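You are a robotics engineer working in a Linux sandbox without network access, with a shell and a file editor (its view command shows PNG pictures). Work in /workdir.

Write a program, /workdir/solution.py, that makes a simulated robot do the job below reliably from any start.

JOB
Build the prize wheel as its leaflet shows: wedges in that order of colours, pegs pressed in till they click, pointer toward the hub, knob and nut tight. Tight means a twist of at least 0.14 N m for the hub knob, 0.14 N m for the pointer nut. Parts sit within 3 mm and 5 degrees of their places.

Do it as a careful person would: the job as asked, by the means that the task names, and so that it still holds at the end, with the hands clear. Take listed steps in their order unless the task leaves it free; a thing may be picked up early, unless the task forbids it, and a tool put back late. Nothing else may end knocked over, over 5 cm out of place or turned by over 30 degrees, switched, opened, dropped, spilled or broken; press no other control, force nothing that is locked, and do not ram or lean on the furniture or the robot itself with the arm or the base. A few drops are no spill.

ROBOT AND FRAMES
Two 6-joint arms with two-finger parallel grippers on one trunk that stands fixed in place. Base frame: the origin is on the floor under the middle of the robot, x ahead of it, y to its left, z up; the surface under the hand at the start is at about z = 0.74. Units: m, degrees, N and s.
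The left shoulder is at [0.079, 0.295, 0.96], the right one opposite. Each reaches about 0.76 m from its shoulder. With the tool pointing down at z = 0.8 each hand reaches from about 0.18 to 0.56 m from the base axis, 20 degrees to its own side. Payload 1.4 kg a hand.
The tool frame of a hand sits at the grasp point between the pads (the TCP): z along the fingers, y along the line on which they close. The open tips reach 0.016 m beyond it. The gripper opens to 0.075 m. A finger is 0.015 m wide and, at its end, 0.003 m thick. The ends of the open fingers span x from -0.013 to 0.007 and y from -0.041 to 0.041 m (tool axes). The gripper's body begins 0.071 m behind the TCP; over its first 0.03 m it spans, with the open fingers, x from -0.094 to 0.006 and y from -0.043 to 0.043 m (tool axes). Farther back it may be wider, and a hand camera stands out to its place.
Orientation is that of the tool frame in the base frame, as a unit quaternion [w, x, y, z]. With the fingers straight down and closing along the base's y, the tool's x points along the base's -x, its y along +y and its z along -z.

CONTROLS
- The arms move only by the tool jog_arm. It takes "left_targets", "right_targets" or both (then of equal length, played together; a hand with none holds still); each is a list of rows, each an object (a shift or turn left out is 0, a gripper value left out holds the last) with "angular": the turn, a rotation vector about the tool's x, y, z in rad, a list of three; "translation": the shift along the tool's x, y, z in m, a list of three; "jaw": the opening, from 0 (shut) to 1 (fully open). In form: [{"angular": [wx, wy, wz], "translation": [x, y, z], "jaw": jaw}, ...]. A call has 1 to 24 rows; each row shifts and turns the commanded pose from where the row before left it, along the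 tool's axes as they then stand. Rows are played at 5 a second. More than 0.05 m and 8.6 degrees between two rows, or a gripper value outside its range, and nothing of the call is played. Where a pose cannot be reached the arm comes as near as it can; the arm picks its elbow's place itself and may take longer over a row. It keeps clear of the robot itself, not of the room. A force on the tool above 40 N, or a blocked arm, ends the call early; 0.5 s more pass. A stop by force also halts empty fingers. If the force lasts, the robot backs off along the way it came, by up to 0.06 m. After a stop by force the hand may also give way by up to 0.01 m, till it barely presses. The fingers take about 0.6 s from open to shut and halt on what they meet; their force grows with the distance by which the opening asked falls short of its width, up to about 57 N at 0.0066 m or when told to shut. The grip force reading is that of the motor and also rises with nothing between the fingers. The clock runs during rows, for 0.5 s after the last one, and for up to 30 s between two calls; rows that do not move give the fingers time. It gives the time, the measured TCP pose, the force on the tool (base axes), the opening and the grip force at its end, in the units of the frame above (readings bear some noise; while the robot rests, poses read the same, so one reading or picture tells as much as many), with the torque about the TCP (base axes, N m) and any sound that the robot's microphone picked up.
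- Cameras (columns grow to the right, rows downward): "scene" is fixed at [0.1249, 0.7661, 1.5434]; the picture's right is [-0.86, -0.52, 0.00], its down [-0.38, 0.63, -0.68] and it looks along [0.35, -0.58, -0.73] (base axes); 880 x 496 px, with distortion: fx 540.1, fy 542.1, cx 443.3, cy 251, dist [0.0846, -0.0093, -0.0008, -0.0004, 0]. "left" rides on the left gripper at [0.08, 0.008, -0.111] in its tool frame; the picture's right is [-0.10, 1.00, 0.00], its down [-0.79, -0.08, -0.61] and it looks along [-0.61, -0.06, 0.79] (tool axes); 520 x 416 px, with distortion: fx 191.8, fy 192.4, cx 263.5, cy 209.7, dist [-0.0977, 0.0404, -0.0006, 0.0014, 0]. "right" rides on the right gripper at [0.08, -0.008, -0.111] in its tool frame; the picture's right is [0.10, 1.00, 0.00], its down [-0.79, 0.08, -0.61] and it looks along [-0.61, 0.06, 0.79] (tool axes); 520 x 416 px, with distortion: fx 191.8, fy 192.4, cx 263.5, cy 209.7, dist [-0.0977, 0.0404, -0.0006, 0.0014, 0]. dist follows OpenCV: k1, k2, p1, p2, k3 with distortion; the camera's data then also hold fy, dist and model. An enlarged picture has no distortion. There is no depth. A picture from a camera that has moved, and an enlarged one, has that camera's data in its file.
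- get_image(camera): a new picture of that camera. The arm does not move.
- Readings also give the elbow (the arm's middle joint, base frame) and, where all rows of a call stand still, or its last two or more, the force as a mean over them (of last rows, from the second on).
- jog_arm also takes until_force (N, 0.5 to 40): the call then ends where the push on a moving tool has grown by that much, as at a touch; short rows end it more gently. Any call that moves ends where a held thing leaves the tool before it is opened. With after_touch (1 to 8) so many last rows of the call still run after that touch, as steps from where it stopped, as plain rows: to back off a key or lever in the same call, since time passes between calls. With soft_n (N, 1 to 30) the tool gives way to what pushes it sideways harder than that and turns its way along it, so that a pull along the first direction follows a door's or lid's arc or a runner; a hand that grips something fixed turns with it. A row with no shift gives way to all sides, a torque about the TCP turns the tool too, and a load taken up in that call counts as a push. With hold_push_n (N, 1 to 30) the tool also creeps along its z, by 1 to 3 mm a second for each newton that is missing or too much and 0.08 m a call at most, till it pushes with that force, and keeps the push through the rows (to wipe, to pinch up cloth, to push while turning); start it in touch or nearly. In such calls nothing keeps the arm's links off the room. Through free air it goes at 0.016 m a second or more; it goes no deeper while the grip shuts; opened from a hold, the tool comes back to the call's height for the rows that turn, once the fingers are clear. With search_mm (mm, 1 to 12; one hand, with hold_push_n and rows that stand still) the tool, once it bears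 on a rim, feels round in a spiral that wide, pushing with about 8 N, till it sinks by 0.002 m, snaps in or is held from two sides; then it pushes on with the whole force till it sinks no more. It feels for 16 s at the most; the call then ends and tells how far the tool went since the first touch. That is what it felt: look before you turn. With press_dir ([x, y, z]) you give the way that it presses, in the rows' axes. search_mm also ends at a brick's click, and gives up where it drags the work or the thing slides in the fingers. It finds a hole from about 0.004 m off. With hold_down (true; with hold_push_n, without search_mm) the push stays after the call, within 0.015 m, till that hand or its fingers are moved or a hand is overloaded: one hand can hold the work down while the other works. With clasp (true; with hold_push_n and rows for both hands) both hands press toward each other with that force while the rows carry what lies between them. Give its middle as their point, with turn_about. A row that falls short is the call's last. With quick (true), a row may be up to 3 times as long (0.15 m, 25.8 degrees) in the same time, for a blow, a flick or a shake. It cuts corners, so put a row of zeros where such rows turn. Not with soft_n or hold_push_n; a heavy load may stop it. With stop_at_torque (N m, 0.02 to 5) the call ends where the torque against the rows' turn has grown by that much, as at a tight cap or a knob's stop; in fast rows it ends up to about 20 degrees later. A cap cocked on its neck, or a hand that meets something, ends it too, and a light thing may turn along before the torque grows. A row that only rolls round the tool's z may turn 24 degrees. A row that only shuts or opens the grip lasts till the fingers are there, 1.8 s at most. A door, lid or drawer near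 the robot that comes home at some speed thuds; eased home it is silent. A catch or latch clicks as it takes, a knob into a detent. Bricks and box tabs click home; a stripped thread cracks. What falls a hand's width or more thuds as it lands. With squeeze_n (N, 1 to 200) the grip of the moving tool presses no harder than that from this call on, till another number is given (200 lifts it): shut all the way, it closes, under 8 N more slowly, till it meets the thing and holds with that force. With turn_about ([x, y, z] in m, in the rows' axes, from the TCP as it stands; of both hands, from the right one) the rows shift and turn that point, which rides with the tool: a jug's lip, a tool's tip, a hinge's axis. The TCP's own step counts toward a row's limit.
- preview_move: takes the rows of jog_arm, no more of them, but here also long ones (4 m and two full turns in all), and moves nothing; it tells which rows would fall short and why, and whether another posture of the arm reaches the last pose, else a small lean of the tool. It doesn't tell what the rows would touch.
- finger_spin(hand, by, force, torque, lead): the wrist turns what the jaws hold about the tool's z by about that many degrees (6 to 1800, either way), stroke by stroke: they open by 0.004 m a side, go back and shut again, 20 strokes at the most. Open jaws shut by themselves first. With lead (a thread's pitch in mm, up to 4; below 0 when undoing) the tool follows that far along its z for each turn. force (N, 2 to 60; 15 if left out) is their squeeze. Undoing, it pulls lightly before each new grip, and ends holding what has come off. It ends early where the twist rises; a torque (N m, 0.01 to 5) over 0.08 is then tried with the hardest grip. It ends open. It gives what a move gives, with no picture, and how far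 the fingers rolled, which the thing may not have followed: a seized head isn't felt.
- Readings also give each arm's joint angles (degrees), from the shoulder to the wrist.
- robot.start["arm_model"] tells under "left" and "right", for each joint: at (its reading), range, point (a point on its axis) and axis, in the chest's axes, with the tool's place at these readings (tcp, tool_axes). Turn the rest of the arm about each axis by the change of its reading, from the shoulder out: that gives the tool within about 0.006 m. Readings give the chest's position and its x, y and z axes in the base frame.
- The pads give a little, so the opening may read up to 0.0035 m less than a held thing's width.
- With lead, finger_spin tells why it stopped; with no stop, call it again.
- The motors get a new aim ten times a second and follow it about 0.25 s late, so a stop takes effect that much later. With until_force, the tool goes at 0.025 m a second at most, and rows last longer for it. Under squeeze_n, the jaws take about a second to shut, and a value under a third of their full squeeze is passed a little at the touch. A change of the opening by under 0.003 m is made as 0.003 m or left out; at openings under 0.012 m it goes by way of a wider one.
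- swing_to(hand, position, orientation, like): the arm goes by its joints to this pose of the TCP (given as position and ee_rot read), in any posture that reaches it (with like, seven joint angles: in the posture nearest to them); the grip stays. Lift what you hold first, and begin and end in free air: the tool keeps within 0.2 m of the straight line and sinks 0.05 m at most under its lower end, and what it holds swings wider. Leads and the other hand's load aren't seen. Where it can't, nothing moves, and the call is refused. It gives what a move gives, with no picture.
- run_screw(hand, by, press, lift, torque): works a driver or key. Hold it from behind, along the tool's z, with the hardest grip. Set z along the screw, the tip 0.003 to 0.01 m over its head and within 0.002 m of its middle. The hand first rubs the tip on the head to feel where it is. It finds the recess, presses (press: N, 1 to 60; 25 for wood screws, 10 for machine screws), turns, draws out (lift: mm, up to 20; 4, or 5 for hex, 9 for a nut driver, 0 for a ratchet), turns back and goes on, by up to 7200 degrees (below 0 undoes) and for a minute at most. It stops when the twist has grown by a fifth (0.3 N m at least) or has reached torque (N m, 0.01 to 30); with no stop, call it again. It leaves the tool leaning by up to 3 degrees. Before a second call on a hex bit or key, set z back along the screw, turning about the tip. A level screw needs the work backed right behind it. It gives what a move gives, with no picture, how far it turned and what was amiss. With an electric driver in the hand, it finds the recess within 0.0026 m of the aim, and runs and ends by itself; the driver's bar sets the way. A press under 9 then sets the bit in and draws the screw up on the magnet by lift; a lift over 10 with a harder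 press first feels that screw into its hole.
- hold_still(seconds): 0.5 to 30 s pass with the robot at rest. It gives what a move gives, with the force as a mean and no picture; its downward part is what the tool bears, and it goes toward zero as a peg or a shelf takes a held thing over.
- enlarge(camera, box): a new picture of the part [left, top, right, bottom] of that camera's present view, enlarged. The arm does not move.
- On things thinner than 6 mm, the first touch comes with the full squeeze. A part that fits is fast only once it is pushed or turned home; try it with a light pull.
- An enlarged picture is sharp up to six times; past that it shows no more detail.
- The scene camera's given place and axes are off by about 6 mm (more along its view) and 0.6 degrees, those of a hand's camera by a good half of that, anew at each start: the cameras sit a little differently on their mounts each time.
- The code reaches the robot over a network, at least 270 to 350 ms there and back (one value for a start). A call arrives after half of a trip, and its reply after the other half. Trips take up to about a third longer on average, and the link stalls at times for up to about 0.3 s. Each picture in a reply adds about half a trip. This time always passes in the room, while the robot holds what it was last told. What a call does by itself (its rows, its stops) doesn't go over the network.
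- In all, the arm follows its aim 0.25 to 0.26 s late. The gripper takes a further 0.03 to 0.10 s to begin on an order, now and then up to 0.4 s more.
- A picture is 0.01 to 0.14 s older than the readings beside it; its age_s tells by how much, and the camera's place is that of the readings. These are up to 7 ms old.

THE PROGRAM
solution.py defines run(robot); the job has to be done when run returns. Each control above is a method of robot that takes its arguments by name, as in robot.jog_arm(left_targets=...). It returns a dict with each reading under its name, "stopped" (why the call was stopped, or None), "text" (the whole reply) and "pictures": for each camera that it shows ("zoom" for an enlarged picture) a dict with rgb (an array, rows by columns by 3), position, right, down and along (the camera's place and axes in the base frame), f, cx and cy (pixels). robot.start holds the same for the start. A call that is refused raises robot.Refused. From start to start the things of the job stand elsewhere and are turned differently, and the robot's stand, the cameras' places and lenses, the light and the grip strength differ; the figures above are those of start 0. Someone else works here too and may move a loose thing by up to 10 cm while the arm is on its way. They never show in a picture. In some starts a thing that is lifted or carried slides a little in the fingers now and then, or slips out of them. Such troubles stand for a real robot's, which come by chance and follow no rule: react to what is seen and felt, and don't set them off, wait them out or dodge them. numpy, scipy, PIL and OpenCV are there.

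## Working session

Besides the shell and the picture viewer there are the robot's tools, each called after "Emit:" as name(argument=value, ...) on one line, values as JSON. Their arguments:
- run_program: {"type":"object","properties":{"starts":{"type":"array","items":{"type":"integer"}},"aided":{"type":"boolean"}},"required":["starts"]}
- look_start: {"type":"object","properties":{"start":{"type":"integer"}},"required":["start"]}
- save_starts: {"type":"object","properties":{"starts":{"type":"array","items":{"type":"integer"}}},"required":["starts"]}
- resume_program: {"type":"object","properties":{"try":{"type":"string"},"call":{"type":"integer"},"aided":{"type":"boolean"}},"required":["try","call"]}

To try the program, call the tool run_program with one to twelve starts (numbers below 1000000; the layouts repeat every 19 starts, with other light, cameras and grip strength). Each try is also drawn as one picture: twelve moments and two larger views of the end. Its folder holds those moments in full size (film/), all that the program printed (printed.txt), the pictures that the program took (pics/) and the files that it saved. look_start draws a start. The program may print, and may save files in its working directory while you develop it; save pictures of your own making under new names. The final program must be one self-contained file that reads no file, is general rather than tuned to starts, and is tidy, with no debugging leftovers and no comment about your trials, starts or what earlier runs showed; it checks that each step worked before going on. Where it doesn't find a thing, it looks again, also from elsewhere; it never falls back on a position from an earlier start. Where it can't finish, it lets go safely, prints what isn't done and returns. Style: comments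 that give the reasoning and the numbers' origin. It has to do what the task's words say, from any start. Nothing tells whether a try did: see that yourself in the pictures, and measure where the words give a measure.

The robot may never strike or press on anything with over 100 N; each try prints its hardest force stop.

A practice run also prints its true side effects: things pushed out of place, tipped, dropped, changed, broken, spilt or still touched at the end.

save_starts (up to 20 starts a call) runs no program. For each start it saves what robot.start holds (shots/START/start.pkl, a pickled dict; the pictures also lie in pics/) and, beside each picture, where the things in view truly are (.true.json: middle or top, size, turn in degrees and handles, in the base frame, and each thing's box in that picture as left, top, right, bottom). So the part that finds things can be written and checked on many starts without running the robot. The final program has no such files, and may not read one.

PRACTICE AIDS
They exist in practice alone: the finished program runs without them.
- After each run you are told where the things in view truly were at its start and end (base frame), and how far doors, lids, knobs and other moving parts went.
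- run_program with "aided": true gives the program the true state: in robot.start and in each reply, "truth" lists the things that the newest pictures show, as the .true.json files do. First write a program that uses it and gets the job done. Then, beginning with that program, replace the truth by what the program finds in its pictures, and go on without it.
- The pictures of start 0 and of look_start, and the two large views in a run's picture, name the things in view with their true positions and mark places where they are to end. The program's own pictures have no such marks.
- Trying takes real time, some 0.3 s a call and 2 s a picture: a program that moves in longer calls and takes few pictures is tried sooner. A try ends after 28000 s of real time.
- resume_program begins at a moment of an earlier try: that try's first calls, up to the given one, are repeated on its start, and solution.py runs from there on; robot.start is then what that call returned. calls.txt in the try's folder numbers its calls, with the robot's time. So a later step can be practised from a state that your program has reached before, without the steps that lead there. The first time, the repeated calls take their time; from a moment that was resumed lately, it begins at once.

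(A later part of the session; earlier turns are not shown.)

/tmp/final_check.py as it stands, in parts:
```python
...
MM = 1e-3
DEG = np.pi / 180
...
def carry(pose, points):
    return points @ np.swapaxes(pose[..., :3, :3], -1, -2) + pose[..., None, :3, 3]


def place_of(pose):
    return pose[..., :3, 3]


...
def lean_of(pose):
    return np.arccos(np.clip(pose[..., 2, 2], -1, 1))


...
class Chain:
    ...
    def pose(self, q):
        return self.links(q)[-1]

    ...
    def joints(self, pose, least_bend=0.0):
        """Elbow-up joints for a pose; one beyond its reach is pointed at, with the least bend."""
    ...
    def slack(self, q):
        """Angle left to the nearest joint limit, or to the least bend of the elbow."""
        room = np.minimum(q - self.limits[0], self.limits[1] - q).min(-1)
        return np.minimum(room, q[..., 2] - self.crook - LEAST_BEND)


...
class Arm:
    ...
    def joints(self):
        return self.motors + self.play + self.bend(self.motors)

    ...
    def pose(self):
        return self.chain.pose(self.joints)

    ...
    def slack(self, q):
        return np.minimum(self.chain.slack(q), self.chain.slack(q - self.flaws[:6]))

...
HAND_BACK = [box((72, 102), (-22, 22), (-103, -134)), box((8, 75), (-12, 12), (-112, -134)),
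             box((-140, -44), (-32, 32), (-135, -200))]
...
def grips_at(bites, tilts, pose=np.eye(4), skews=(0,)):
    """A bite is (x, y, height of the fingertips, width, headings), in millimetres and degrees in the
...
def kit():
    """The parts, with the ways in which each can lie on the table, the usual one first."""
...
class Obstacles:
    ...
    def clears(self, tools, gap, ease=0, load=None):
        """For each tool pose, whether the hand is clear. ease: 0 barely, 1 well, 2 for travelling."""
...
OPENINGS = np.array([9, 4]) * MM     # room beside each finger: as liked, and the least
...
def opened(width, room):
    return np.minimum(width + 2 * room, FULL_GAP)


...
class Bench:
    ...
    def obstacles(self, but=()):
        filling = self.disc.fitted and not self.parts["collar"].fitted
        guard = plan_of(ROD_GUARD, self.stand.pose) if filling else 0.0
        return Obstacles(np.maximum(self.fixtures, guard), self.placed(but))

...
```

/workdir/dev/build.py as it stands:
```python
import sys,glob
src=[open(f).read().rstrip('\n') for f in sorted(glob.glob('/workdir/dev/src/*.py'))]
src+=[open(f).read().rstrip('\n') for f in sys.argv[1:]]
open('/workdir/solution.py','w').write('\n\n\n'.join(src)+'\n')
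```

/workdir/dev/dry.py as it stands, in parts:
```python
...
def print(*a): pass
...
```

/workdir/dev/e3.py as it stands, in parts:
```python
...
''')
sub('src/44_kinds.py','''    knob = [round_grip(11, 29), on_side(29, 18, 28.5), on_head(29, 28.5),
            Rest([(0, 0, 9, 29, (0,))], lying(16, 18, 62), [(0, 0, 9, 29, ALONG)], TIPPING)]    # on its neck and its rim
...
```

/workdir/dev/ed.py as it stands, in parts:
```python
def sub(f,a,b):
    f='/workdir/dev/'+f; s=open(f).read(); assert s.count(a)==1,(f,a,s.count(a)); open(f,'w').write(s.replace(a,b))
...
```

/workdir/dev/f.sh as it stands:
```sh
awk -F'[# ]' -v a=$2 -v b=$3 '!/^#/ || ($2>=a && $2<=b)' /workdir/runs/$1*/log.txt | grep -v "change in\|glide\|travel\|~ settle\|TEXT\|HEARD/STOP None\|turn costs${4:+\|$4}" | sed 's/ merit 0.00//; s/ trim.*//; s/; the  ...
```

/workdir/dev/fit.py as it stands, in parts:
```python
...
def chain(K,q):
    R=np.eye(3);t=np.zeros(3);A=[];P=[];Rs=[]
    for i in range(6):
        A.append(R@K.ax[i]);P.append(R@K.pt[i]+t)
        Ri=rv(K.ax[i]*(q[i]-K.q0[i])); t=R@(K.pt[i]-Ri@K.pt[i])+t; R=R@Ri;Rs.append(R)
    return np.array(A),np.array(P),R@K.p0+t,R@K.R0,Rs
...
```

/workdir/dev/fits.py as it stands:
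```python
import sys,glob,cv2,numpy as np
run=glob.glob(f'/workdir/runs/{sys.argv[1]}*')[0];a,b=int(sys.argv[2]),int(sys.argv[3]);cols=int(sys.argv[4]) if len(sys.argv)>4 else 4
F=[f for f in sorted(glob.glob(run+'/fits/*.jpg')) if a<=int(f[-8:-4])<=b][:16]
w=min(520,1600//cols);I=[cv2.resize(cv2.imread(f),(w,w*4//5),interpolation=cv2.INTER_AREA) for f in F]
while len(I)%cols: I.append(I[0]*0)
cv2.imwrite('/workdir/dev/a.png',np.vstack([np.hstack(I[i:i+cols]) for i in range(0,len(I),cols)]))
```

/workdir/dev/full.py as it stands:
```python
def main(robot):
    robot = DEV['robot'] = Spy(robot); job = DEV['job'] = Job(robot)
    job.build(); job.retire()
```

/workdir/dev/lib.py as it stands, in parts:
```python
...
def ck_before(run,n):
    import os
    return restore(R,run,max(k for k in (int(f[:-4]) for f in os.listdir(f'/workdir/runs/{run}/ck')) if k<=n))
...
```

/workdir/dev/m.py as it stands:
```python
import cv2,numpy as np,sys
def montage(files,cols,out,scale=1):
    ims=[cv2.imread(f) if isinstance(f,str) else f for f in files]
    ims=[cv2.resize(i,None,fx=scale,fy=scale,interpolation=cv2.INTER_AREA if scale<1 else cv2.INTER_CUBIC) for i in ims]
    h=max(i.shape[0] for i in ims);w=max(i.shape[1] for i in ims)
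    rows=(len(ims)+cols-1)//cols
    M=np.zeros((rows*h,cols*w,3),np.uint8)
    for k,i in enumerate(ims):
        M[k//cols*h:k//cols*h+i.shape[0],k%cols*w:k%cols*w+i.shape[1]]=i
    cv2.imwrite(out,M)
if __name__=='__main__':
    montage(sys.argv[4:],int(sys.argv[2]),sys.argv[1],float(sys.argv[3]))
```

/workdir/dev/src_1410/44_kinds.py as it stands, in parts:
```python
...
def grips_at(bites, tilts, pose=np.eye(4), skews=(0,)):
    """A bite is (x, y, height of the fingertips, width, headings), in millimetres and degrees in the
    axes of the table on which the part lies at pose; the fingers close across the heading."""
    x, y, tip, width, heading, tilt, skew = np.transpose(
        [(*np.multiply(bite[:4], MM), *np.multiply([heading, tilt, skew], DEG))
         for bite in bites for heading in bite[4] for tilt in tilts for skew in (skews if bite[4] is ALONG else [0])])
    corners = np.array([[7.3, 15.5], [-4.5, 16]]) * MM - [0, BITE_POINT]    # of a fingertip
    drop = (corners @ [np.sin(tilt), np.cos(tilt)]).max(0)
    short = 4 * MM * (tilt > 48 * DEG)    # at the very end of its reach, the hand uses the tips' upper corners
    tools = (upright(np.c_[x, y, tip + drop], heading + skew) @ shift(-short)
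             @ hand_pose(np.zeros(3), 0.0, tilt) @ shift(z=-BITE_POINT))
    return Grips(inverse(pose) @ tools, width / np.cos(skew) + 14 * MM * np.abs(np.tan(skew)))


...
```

```bash
cd /workdir; cat dev/lib.py; cat dev/src/55_bench.py; grep -n "HAND_BACK\|def hand_shape" -A12 dev/src/42_parts.py | sed -n 1,50p
```

```text
import glob,pickle,sys,json,time
for _f in sorted(glob.glob('/workdir/dev/src/*.py')): exec(compile(open(_f).read(),_f,'exec'))
sys.path.insert(0,'/workdir/dev')
from m import montage
np.set_printoptions(suppress=True,precision=3,linewidth=200)
class Fake:
    def __init__(s,start): s.start=start
def mkpic(arm,raw,play,gap=0.075):
    p=Picture(raw,None);p.arm,p.play,p.gap=arm,play,gap
    p.motors=arm.chain.joints(camera_pose(raw)@inverse(arm.chain.mount));p.locate();return p
exec(open('/workdir/dev/spy.py').read())
def sheet(ims,cols,f='dev/a.png',size=(520,417)):
    ims=[cv2.resize(np.ascontiguousarray(i),size,interpolation=cv2.INTER_AREA)[:,:,::-1] for i in ims]
    while len(ims)%cols: ims.append(ims[0]*0)
    cv2.imwrite(f,np.vstack([np.hstack(ims[i:i+cols]) for i in range(0,len(ims),cols)]))
def rectify(p,o,u,v,x0,x1,y0,y1,k=10,grid=5):
    X,Y=np.meshgrid(np.arange(x0*k,x1*k)/k,np.arange(y1*k,y0*k,-1)/k)
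    px=p.project(np.array(o)+(X[...,None]*np.array(u)+Y[...,None]*np.array(v))*MM).astype(np.float32)
    im=cv2.remap(p.rgb,px[...,0],px[...,1],cv2.INTER_CUBIC);ov=im.copy()
    for x in range(int(np.ceil(x0/grid))*grid,x1,grid):
        cv2.line(ov,(int((x-x0)*k),0),(int((x-x0)*k),9999),(0,255,255) if x else (255,0,255),1)
        if x%(2*grid)==0: cv2.putText(im,str(x),(int((x-x0)*k)+2,12),0,.4,(255,255,0),1);cv2.putText(ov,str(x),(int((x-x0)*k)+2,12),0,.4,(255,255,0),1)
    for y in range(int(np.ceil(y0/grid))*grid,y1,grid):
        cv2.line(ov,(0,int((y1-y)*k)),(9999,int((y1-y)*k)),(0,255,255) if y else (255,0,255),1)
        if y%(2*grid)==0: cv2.putText(im,str(y),(2,int((y1-y)*k)-2),0,.4,(255,255,0),1);cv2.putText(ov,str(y),(2,int((y1-y)*k)-2),0,.4,(255,255,0),1)
    return cv2.addWeighted(im,.65,ov,.35,0)
def side(p,o,*a,**k):
    d=np.array(o)-place_of(p.pose);u=unit(np.cross(d,UP));return rectify(p,o,u,UP,*a,**k)
def top(p,o,yaw,*a,**k):
    c,s=np.cos(yaw*DEG),np.sin(yaw*DEG);return rectify(p,o,[c,s,0],[-s,c,0],*a,**k)
def pack(ims,W=2000,f='dev/a.png'):
    out=np.zeros((4000,W,3),np.uint8);x=y=h=0
    for i in ims:
        if x+i.shape[1]>W: x=0;y+=h+4;h=0
        out[y:y+i.shape[0],x:x+i.shape[1]]=i;x+=i.shape[1]+4;h=max(h,i.shape[0])
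    cv2.imwrite(f,out[:y+h,:,::-1])
def overlay(p,items,screens=(),k=1):
    im=cv2.resize(p.rgb,None,fx=k,fy=k,interpolation=cv2.INTER_CUBIC).copy()
    for (shape,pose),col in zip(items,itertools.cycle([(0,255,0),(255,0,255),(0,255,255),(255,255,0)])):
        for u,v in drawn_lines(p,shape,pose,screens)[0]: cv2.circle(im,(int(((u+.5)*k-.5)*16),int(((v+.5)*k-.5)*16)),10,col,-1,cv2.LINE_AA,4)
    return im
def sd(rot,yaw,xy,z): return np.diag(np.r_[rot*DEG,rot*DEG,yaw*DEG,xy*MM,xy*MM,z*MM]**2)
def judge(arms,verbose=True):
    obs=load('/workdir/dev/obs.pkl');E=[];X=[]
    for k,p,rel,c,tr in obs:
        p.arm=arms[SIDES.index(p.arm.side)];p.locate();T=p.pose@rel;E.append(carry(T,c[None])[0]-tr);X.append(tr)
    E=np.array(E);X=np.array(X);A=np.concatenate([-cross_matrix(X-X.mean(0)),np.tile(np.eye(3),(len(X),1,1))],2).reshape(-1,6)
    w=np.linalg.lstsq(A,E.ravel(),rcond=None)[0];R=(E.ravel()-A@w).reshape(-1,3)
    if verbose:
        for o,r in zip(obs,R): print('  %-8s'%o[0],np.round(r/MM,1),np.round(o[1].joints/DEG))
    print('rigid',w[:3]/DEG,w[3:]/MM,'rms',R.std(0)/MM)

def truth_of(s):
    t=json.load(open(f'/workdir/shots/{s}/pics/000_scene.true.json'))['things']
    for c in('left','right'):
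        t+=[o for o in json.load(open(f'/workdir/shots/{s}/pics/000_{c}.true.json'))['things'] if all(o['centre']!=u['centre'] for u in t)]
    return t
def pic_of(job, run, n):
    f=glob.glob(f'/workdir/runs/{run}/pics/{n:03d}_*.png')[0]; raw=json.load(open(f[:-3]+'json')); raw['rgb']=cv2.imread(f)[:,:,::-1].copy()
    best=None
    for arm in job.arms:
        p=Picture(raw,None); p.arm,p.play,p.gap=arm,arm.play*0,0.075
        p.motors=arm.chain.joints(arm.chain.seat@camera_pose(raw)@inverse(arm.chain.mount)); p.locate()
        side=f.split('_')[-1][:-4]
        d=apart(arm.chain.base,raw['position'])
        if best is None or d<best[0]: best=(d,p)
    return best[1]
class R:
    start=None; Refused=RuntimeError
PAL=np.uint8([(90,120,100),(200,160,110),(255,255,255),(0,0,0),(20,20,120),(255,0,0),(255,140,0),(255,255,0),(0,200,0),(0,140,255),(160,0,200),(60,60,60)])
def call_pics(job,run,a,b):
    ns=sorted(set(int(f.split('/')[-1].split('_')[0]) for f in glob.glob(f'/workdir/runs/{run}/pics/*.png'))-{0})
    calls=[int(l.split()[0]) for l in open(f'/workdir/runs/{run}/calls.txt') if 'enlarge' in l or 'get_image' in l]
    out=[]
    for c,n in zip(calls,ns):
        if a<=c<=b:
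            log=[l for l in open(f'/workdir/runs/{run}/log.txt') if ' travel ' in l and int(l.split()[0][1:])<c]
            arm=job.arms['right' in log[-1]]
            f=glob.glob(f'/workdir/runs/{run}/pics/{n:03d}_*.png')[0]; raw=json.load(open(f[:-3]+'json')); raw['rgb']=cv2.imread(f)[:,:,::-1].copy()
            p=Picture(raw,None); p.arm,p.play,p.gap,p.call=arm,arm.play*0,0.075,c
            p.motors=arm.chain.joints(arm.chain.seat@camera_pose(raw)@inverse(arm.chain.mount)); p.locate(); out.append(p)
    return out
def ck_before(run,n):
    import os
    return restore(R,run,max(k for k in (int(f[:-4]) for f in os.listdir(f'/workdir/runs/{run}/ck')) if k<=n))
def crop(p,point,r=0.035,im=None):
    c=p.project(np.array(point)[None])[0]; h=int(r*p.focal[0]/length(point-place_of(p.pose)))
    return cv2.resize(cv2.getRectSubPix(np.ascontiguousarray(p.rgb if im is None else im),(2*h,2*h),tuple(map(float,c))),(210,210),interpolation=cv2.INTER_CUBIC)
# ---------------------------------------------------------------------------------------------
# What stands in the way, as heights over the table
# ---------------------------------------------------------------------------------------------

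def table_and_fixtures(pictures, parts):
    """Which cells are table, and how high the things on it are that do not belong to the kit."""
    shares = colour_shares(pictures, 0.0, parts)
    bare = scipy.ndimage.binary_opening(shares[0] > 0.5, iterations=2)
    blobs = scipy.ndimage.label(bare)[0]
    bare = blobs == np.bincount(blobs[bare]).argmax()
    # The top is a rectangle; its near edge gives the direction.
    columns = np.nonzero(bare.sum(0) > 25)[0]
    edge = CELLS[bare.argmax(0)[columns], columns]
    along_x, along_y = cv2.fitLine(np.float32(edge / MM), cv2.DIST_L1, 0, 0.01, 0.001)[:2, 0]
    depth, side = CELLS @ [1, -along_x / along_y], CELLS @ [along_x / along_y, 1]
    front = np.median(edge @ [1, -along_x / along_y])
    left, right = np.percentile(side[bare], [99.8, 0.2])
    inside = np.minimum(depth - front, np.minimum(left - side, side - right))
    # The rack hides some table behind it, but only its own plan is covered at the height of its top too.
    covered = np.minimum(shares[1:].sum(0), colour_shares(pictures, RACK_TOP, parts)[1:].sum(0))
    solid = scipy.ndimage.binary_opening((covered > 0.7) & (inside > 8 * MM), iterations=3)
    solid = scipy.ndimage.binary_closing(np.pad(solid, 9, "edge"), np.ones((3, 3)), iterations=5)[9:-9, 9:-9]
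    # The one wide thing within reach is the leaflet, which leans back by 37 degrees.
    wide = grown(np.uint8(scipy.ndimage.distance_transform_edt(solid) * CELL > 25 * MM), 50 * MM)
    run = np.cumsum(solid, 0)
    run = (run - np.maximum.accumulate(run * ~solid, 0)) * CELL
    heights = np.float32(solid * np.where(wide, np.minimum(6 * MM + 1.45 * run, 0.3), RACK_TOP + 1 * MM))
    heights[CELLS[..., 0] < 0.19] = 0.17    # the plate that carries the arms
    return inside, heights


def skin(solids, spacing):
    """Points spread over the surfaces of these solids."""
    points = []
    for solid in solids:
        ends = zip(solid.corners.min(0), solid.corners.max(0))
        grid = np.stack(np.meshgrid(*(np.arange(low, high, spacing) for low, high in ends)), -1).reshape(-1, 3)
        depth = solid.distance(grid)
        points += [solid.corners, along_lines(solid.edges[:, 0], solid.edges[:, 1], spacing)[0],
                   grid[(depth < 1e-6) & (depth > -spacing)]]
    points = np.vstack(points)
    return points[np.unique(np.rint(points / (0.6 * spacing)), axis=0, return_index=True)[1]]


@functools.lru_cache(maxsize=None)
def hand_skin(gap_mm):
    """Points on the hand, each with its rank: the farther from the tips, the more room it gets."""
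    solids = hand_shape(gap_mm).solids
    groups = skin(solids[:2], 3 * MM), skin(solids[2:8], 6 * MM), skin(solids[8:] + HAND_BACK, 12 * MM)
    return np.vstack(groups), np.repeat([0, 1, 2], list(map(len, groups)))


class Obstacles:
    """Whatever is clear of these heights can also go straight up."""

    # Room beside and under the hand, by ease and by rank. The last is for travelling, when the soft
    # wrist trails the other joints by up to 15 mm.
    ROOM = np.array([(2, 0.5), (4, 1.5), (8, 4.5), (14, 11), (25, 20)]) * MM
    LAYER = np.array([(0, 1, 2), (1, 2, 3), (4, 4, 4)])

    def __init__(self, fixtures, parts):
        self.heights = np.max([fixtures] + [plan_of(part.shape, part.pose) for part in parts], axis=0)
        self.layers = np.array([grown(self.heights, beside) + under for beside, under in self.ROOM])

    def clears(self, tools, gap, ease=0, load=None):
        """For each tool pose, whether the hand is clear. ease: 0 barely, 1 well, 2 for travelling."""
        points, rank = hand_skin(2 * round(gap / 2 / MM))
        if load is not None:
            points, rank = np.vstack([points, load]), np.r_[rank, np.zeros(len(load), int)]
        places = carry(tools, points)
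        return (places[..., 2] > self.layers[(self.LAYER[ease, rank], *cell_of(places))]).all(-1)
51:def hand_shape(gap_mm):
52-    """The hand in tool axes, measured in the other hand's pictures. The fingers come first."""
53-    # Sections of a finger: z, x of its slanting edge, thickness.
54-    sections = [(16, -4.5, 3), (-10, -29, 7.7), (-36, -54, 17.5), (-48, -72, 23), (-66, -72, 25)]
55-    fingers = [Solid([(x, sign * (gap_mm / 2 + y), z) for z, edge, thick in pair
56-                      for x in (edge, 7.5) for y in (-0.5, thick - 0.5)])
57-               for pair in zip(sections, sections[1:]) for sign in (1, -1)]
58-    return Shape(fingers + [box((-98, -70), (-gap_mm / 2 - 25, gap_mm / 2 + 25), (-50, -66)),
59-                            box((-100, 8), (-47, 47), (-64, -110)), lathe((30, -92), (30, -205), x=-44, sides=12)])
60-
61-
62-# What the hand's camera cannot see of the hand: itself, its bracket and the wrist motor.
63:HAND_BACK = [box((72, 102), (-22, 22), (-103, -134)), box((8, 75), (-12, 12), (-112, -134)),
64-             box((-140, -44), (-32, 32), (-135, -200))]
```

```bash
cd /workdir; cat > dev/t1.py <<'EOF'
exec(open('/workdir/dev/lib.py').read())
for run,n in (('054_start85',702),('052_start66',761)):
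    job=ck_before(run,n); b=job.bench; part=b.parts['peg 6']; arm=job.arms[1]
    part.rests=kit()['peg 6'].rests; part.rest=part.rests[0]
    print(run, place_of(part.pose)/MM, 'axis', part.pose[:3,2])
    g=part.rest.rough; tools=part.pose@g.tools
    q=arm.chain.joints(tools); ob=b.obstacles([part])
    for k in range(len(tools)):
        s=arm.slack(q[k])/DEG
        if s>-13 and abs(q[k][0])<1 and q[k][2]-arm.chain.crook>1e-3:
            print(' tilt %.0f w %.1f'%((np.pi-lean_of(tools[k]))/DEG,g.widths[k]/MM),'slack %.1f'%s,'bend %.1f'%((q[k][2]-arm.chain.crook)/DEG),q[k]/DEG,[bool(ob.clears(tools[k],opened(g.widths[k],OPENINGS[0]),e)) for e in (0,1)])
for t in (46,50,53,56):
    G=grips_at([(0,0,2,37,(0,))],(t,)); c=carry(G.tools[0],HAND_BACK[0].corners); print(t,'camera low',c[:,2].min()/MM, 'tcp',place_of(G.tools[0])/MM)
EOF
python3 dev/t1.py
```

```text
054_start85 [ 721.788 -122.474    8.154] axis [-0.388  0.921  0.   ]
 tilt 50 w 37.0 slack 16.7 bend 28.7 [15.257 77.721 42.462 10.809 -5.996 -4.692] [True, False]
 tilt 53 w 37.0 slack 24.3 bend 36.3 [15.16  75.038 50.111  2.841 -6.309 -4.432] [False, False]
052_start66 [ 720.417 -122.59     7.667] axis [-0.352  0.936  0.   ]
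 tilt 50 w 37.0 slack 17.6 bend 29.7 [15.742 77.418 43.462  9.944 -3.887 -2.936] [True, False]
 tilt 53 w 37.0 slack 25.0 bend 37.2 [15.681 74.842 50.906  2.075 -4.084 -2.767] [False, False]
46 camera low 16.195537807320935 tcp [-6.474  0.    18.018]
50 camera low 5.625922984487696 tcp [-10.894   0.     17.555]
53 camera low -2.3157025579609547 tcp [-11.188   0.     17.158]
56 camera low -10.245499059678975 tcp [-11.461   0.     16.719]
```

```bash
cd /workdir/dev; python3 - <<'EOF'
exec(open('ed.py').read())
sub('src/44_kinds.py',"short = 4 * MM * (tilt > 48 * DEG)    # at the very end of its reach, the hand uses the tips' upper corners","short = 4 * MM * (tilt > 51 * DEG)    # on a tall part at the very end of the reach, the tips' upper corners do")
EOF
cd ..; grep "TROUBLE" runs/054_start79/log.txt | cut -c1-200; grep "TROUBLE" runs/053_start60/log.txt | head -4| cut -c1-200;  W=170 bash dev/f.sh 054_start79 100 215 "CHECKPOINT\|lower\|found"
```

```text
#107 TROUBLE the peg 5 is not where it was
#165 TROUBLE the stand is not where it was
#421 TROUBLE the peg 5 is not where it was
#104 TROUBLE the peg 5 is not where it was
#138 TROUBLE the fingers did not close on the peg 5
#191 TROUBLE the left arm was stopped at 497 s: stopped in row 6 (left hand): the held thing left the tool; the commanded pose is now the measured one
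#305 TROUBLE the bearing is nowhere to be seen
#100 ~ T peg(419,286,7 y-29 t90)
#102 SITE [409.0 -57.0 -0.1] ['peg 5']
#102 PLAN peg 5 right cost 8.18 final False tilt 24.00 width 14.00 span 14.00
#107 spot peg 5 q 0.08 merit 0.04 [0.0 -0.1 4.0] [4.8 -2.3 0.5]
#107 TROUBLE the peg 5 is not where it was
#119 relocate stand 0.69 [0.2 0.0 0.1] [0.5 1.0 1.2]
#128 SITE [399.5 -46.1 1.2] ['peg 5']
#128 PLAN peg 5 left cost 9.04 final False tilt 20.00 width 8.00 span 14.28
#134 spot peg 5 q 0.96 merit 0.96 [-0.0 0.0 0.2] [0.1 -4.2 0.6]
#136 settle [1.3 -1.4 2.4]
#137 settle [-1.1 0.7 -3.9]
#138 settle [0.2 -0.7 -0.2]
#139 reach peg 5 [0.5 -0.6 3.1]
#140 settle [0.6 -0.7 1.1]
#141 T peg(479,-5,7 y-51 t90)
#141 gap 6.70 of 8.00
#142 ~ T peg(452,390,35 y12 t90)
#143 ~ T peg(449,392,29 y13 t89)
#144 held peg 5 q 0.98 [0.3 0.2 -0.3] [0.5 2.2 -0.1]
#145 ~ T peg(447,389,12 y12 t90)
#146 ~ T peg(449,389,7 y11 t90)
#148 SITE [399.5 -46.1 1.2] []
#148 HOVER stand right 0.89
#153 sight stand q 0.65 [-0.0 -0.3 -0.1] [1.3 -1.0 1.5]
#155 settle [1.8 1.3 1.4]
#156 settle [0.3 1.7 1.3]
#157 settle [-0.9 0.1 -3.7]
#158 reach stand [-2.1 -0.6 -2.3]
#159 settle [0.2 0.4 2.9]
#160 gap 9.60 of 10.00
#161 T stand(423,-51,50 y-86 t0)
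#162 T stand(418,-51,50 y-85 t0)
#162 slid [13.3 14.9 2.2 0.5 1.0 -0.5]
#165 sight stand q 0.12 [0.0 -0.0 -8.6] [2.1 -0.7 -2.8]
#165 TROUBLE the stand is not where it was
#177 relocate stand 0.70 [0.2 0.0 4.7] [15.5 7.2 -2.4]
#177 SITE [405.5 -57.9 0.3] []
#177 HOVER stand right 0.08
#180 sight stand q 0.75 [0.1 -0.0 0.3] [-0.4 0.4 0.5]
#182 settle [-0.7 -0.7 -2.5]
#183 reach stand [0.7 0.3 0.6]
#184 gap 9.60 of 10.00
#185 T stand(417,-57,50 y-86 t0)
#186 T stand(407,-72,50 y-88 t0)
#186 slid [-35.3 -5.5 5.7 -1.9 -4.3 0.7]
#189 sight stand q 0.77 [0.2 0.0 -3.2] [0.9 3.1 0.1]
#189 PLAN bearing left cost 9.62 final False tilt 46.00 width 32.00 span 32.00
#194 spot bearing q 0.78 merit 0.73 [0.1 0.1 1.2] [5.6 -0.8 1.3]
#196 settle [-1.5 0.9 0.8]
#197 settle [-0.5 0.4 -2.9]
#198 reach bearing [1.0 -0.0 2.7]
#199 settle [0.8 -0.7 3.3]
#200 gap 30.30 of 32.00
#201 ~ T bearing(443,164,24 y0 t1)
#202 ~ T bearing(454,160,26 y0 t0)
#203 held bearing q 0.93 [-0.1 0.1 0.1] [0.7 1.0 0.2]
#204 ~ T bearing(455,158,9 y0 t0)
#205 ~ T bearing(456,158,6 y0 t0)
#207 PLAN bearing left cost 0.23 final True tilt 16.00 width 32.00 span 32.00
#210 spot bearing q 0.59 merit 0.55 [-0.1 -0.0 1.2] [0.3 -0.2 -0.3]
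#212 settle [0.7 -0.2 0.9]
#213 reach bearing [0.2 0.1 0.6]
#214 gap 30.70 of 32.00
#215 ~ T bearing(407,-41,118 y0 t0)
```

```bash
cd /workdir; grep "found\|^#1 " runs/054_start79/log.txt | cut -c1-700 | sed -n 1,40p | grep "peg\|^#1 "; W=170 bash dev/f.sh 054_start79 412 445 "CHECKPOINT\|lower";  python3 dev/fits.py 054_start79 105 166 3; cp dev/a.png dev/b.png; python3 dev/fits.py 053_start60 100 131 3
```

```text
#1 ~ T stand(559,-34,50 y-89 t0) bearing(681,72,6 y0 t0) disc(559,238,16 y23 t0) wedge(556,-193,6 y-171 t0) wedge(319,-358,6 y40 t0) wedge(471,-286,6 y179 t0) wedge(328,-247,6 y-135 t0) wedge(584,-324,6 y-154 t0) wedge(373,-85,6 y-177 t0) collar(602,101,5 y0 t0) post(487,-216,30 y0 t0) pointer(371,367,5 y-90 t0) peg(423,21,7 y-75 t91) peg(418,208,7 y36 t91) peg(455,16,7 y-75 t91) peg(430,101,7 y-147 t90)
#55 ~ found peg 1 0.78 [327.8 260.2 6.1] 0
#55 ~ found peg 2 0.72 [449.3 93.9 7.9] 0
#55 ~ found peg 3 0.67 [434.2 176.9 8.0] 0
#55 ~ found peg 4 0.66 [455.0 -120.6 8.0] 0
#55 ~ found peg 5 0.54 [436.4 -3.6 7.9] 0
#55 ~ found peg 6 0.50 [404.6 3.0 8.1] 0
#128 found peg 5 0.77 [465.5 -36.1 8.3] 0
#433 found peg 5 0.89 [541.3 317.4 6.7] 0
#416 relocate disc 0.58 [-0.0 0.0 0.1] [-0.3 0.8 -0.4]
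#416 relocate stand 0.62 [-0.0 0.0 0.1] [0.2 0.0 0.4]
#416 inspect red wedge 0.86 0.79 [0.2 0.2 -0.8] [-0.3 0.0 0.3]
#416 inspect yellow wedge 0.89 0.86 [0.2 0.0 -0.2] [0.3 -0.4 0.4]
#416 inspect blue wedge 0.78 0.72 [0.2 0.3 0.3] [-0.3 0.2 0.5]
#416 inspect orange wedge 0.82 0.64 [-0.2 -0.0 0.1] [-0.5 0.1 0.5]
#416 inspect green wedge 0.85 0.78 [0.3 0.2 -0.4] [2.2 -1.6 0.3]
#416 inspect purple wedge 0.83 0.76 [-0.1 0.0 0.1] [-0.4 -0.6 0.7]
#416 PLAN peg 5 left cost 2.36 final True tilt 28.00 width 14.00 span 14.00
#419 T peg(515,327,7 y119 t90)
#421 spot peg 5 q 0.01 merit 0.01 [0.0 0.0 -14.4] [5.7 4.6 0.1]
#421 TROUBLE the peg 5 is not where it was
#433 found peg 5 0.89 [541.3 317.4 6.7] 0
#433 PLAN peg 6 left cost 2.43 final True tilt 28.00 width 14.00 span 14.00
#436 spot peg 6 q 0.91 merit 0.91 [0.2 -0.1 -0.5] [0.3 0.4 0.2]
#438 settle [-0.3 -0.2 0.7]
#439 reach peg 6 [1.0 -0.1 3.1]
#440 settle [-0.3 -0.2 -0.2]
#441 gap 12.90 of 14.00
#442 ~ T peg(402,26,136 y0 t6)
#443 ~ T peg(391,15,109 y0 t1)
#444 ~ T peg(387,17,101 y0 t1)
#445 held peg 6 q 0.82 [0.7 -0.2 -0.3] [1.1 0.5 0.2]
```

View /workdir/dev/b.png

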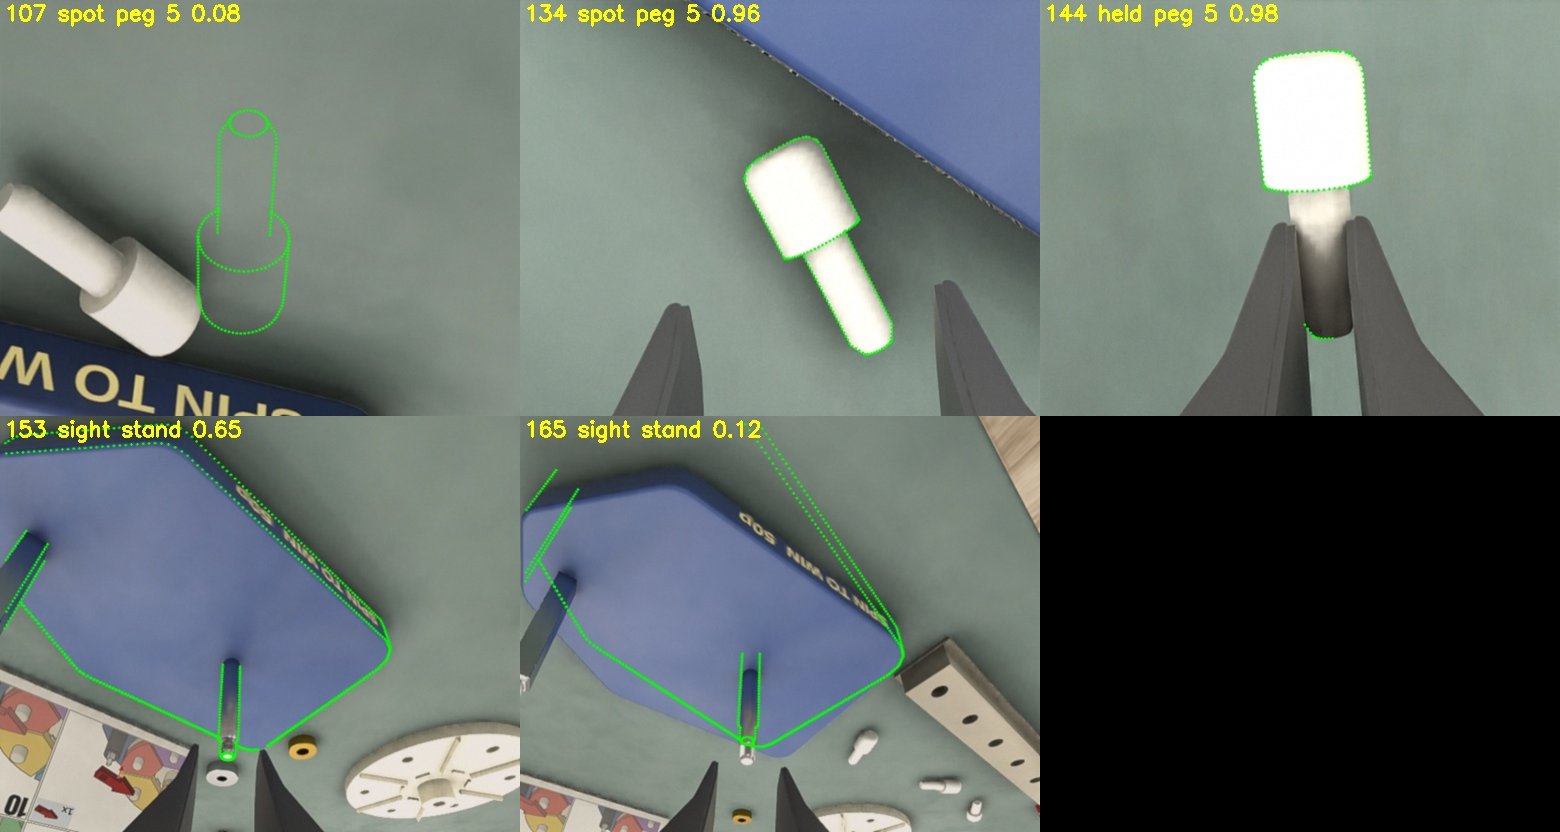

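```bash
cd /workdir; python3 dev/build.py dev/spy.py dev/full.py
```

```text
(no output)
```

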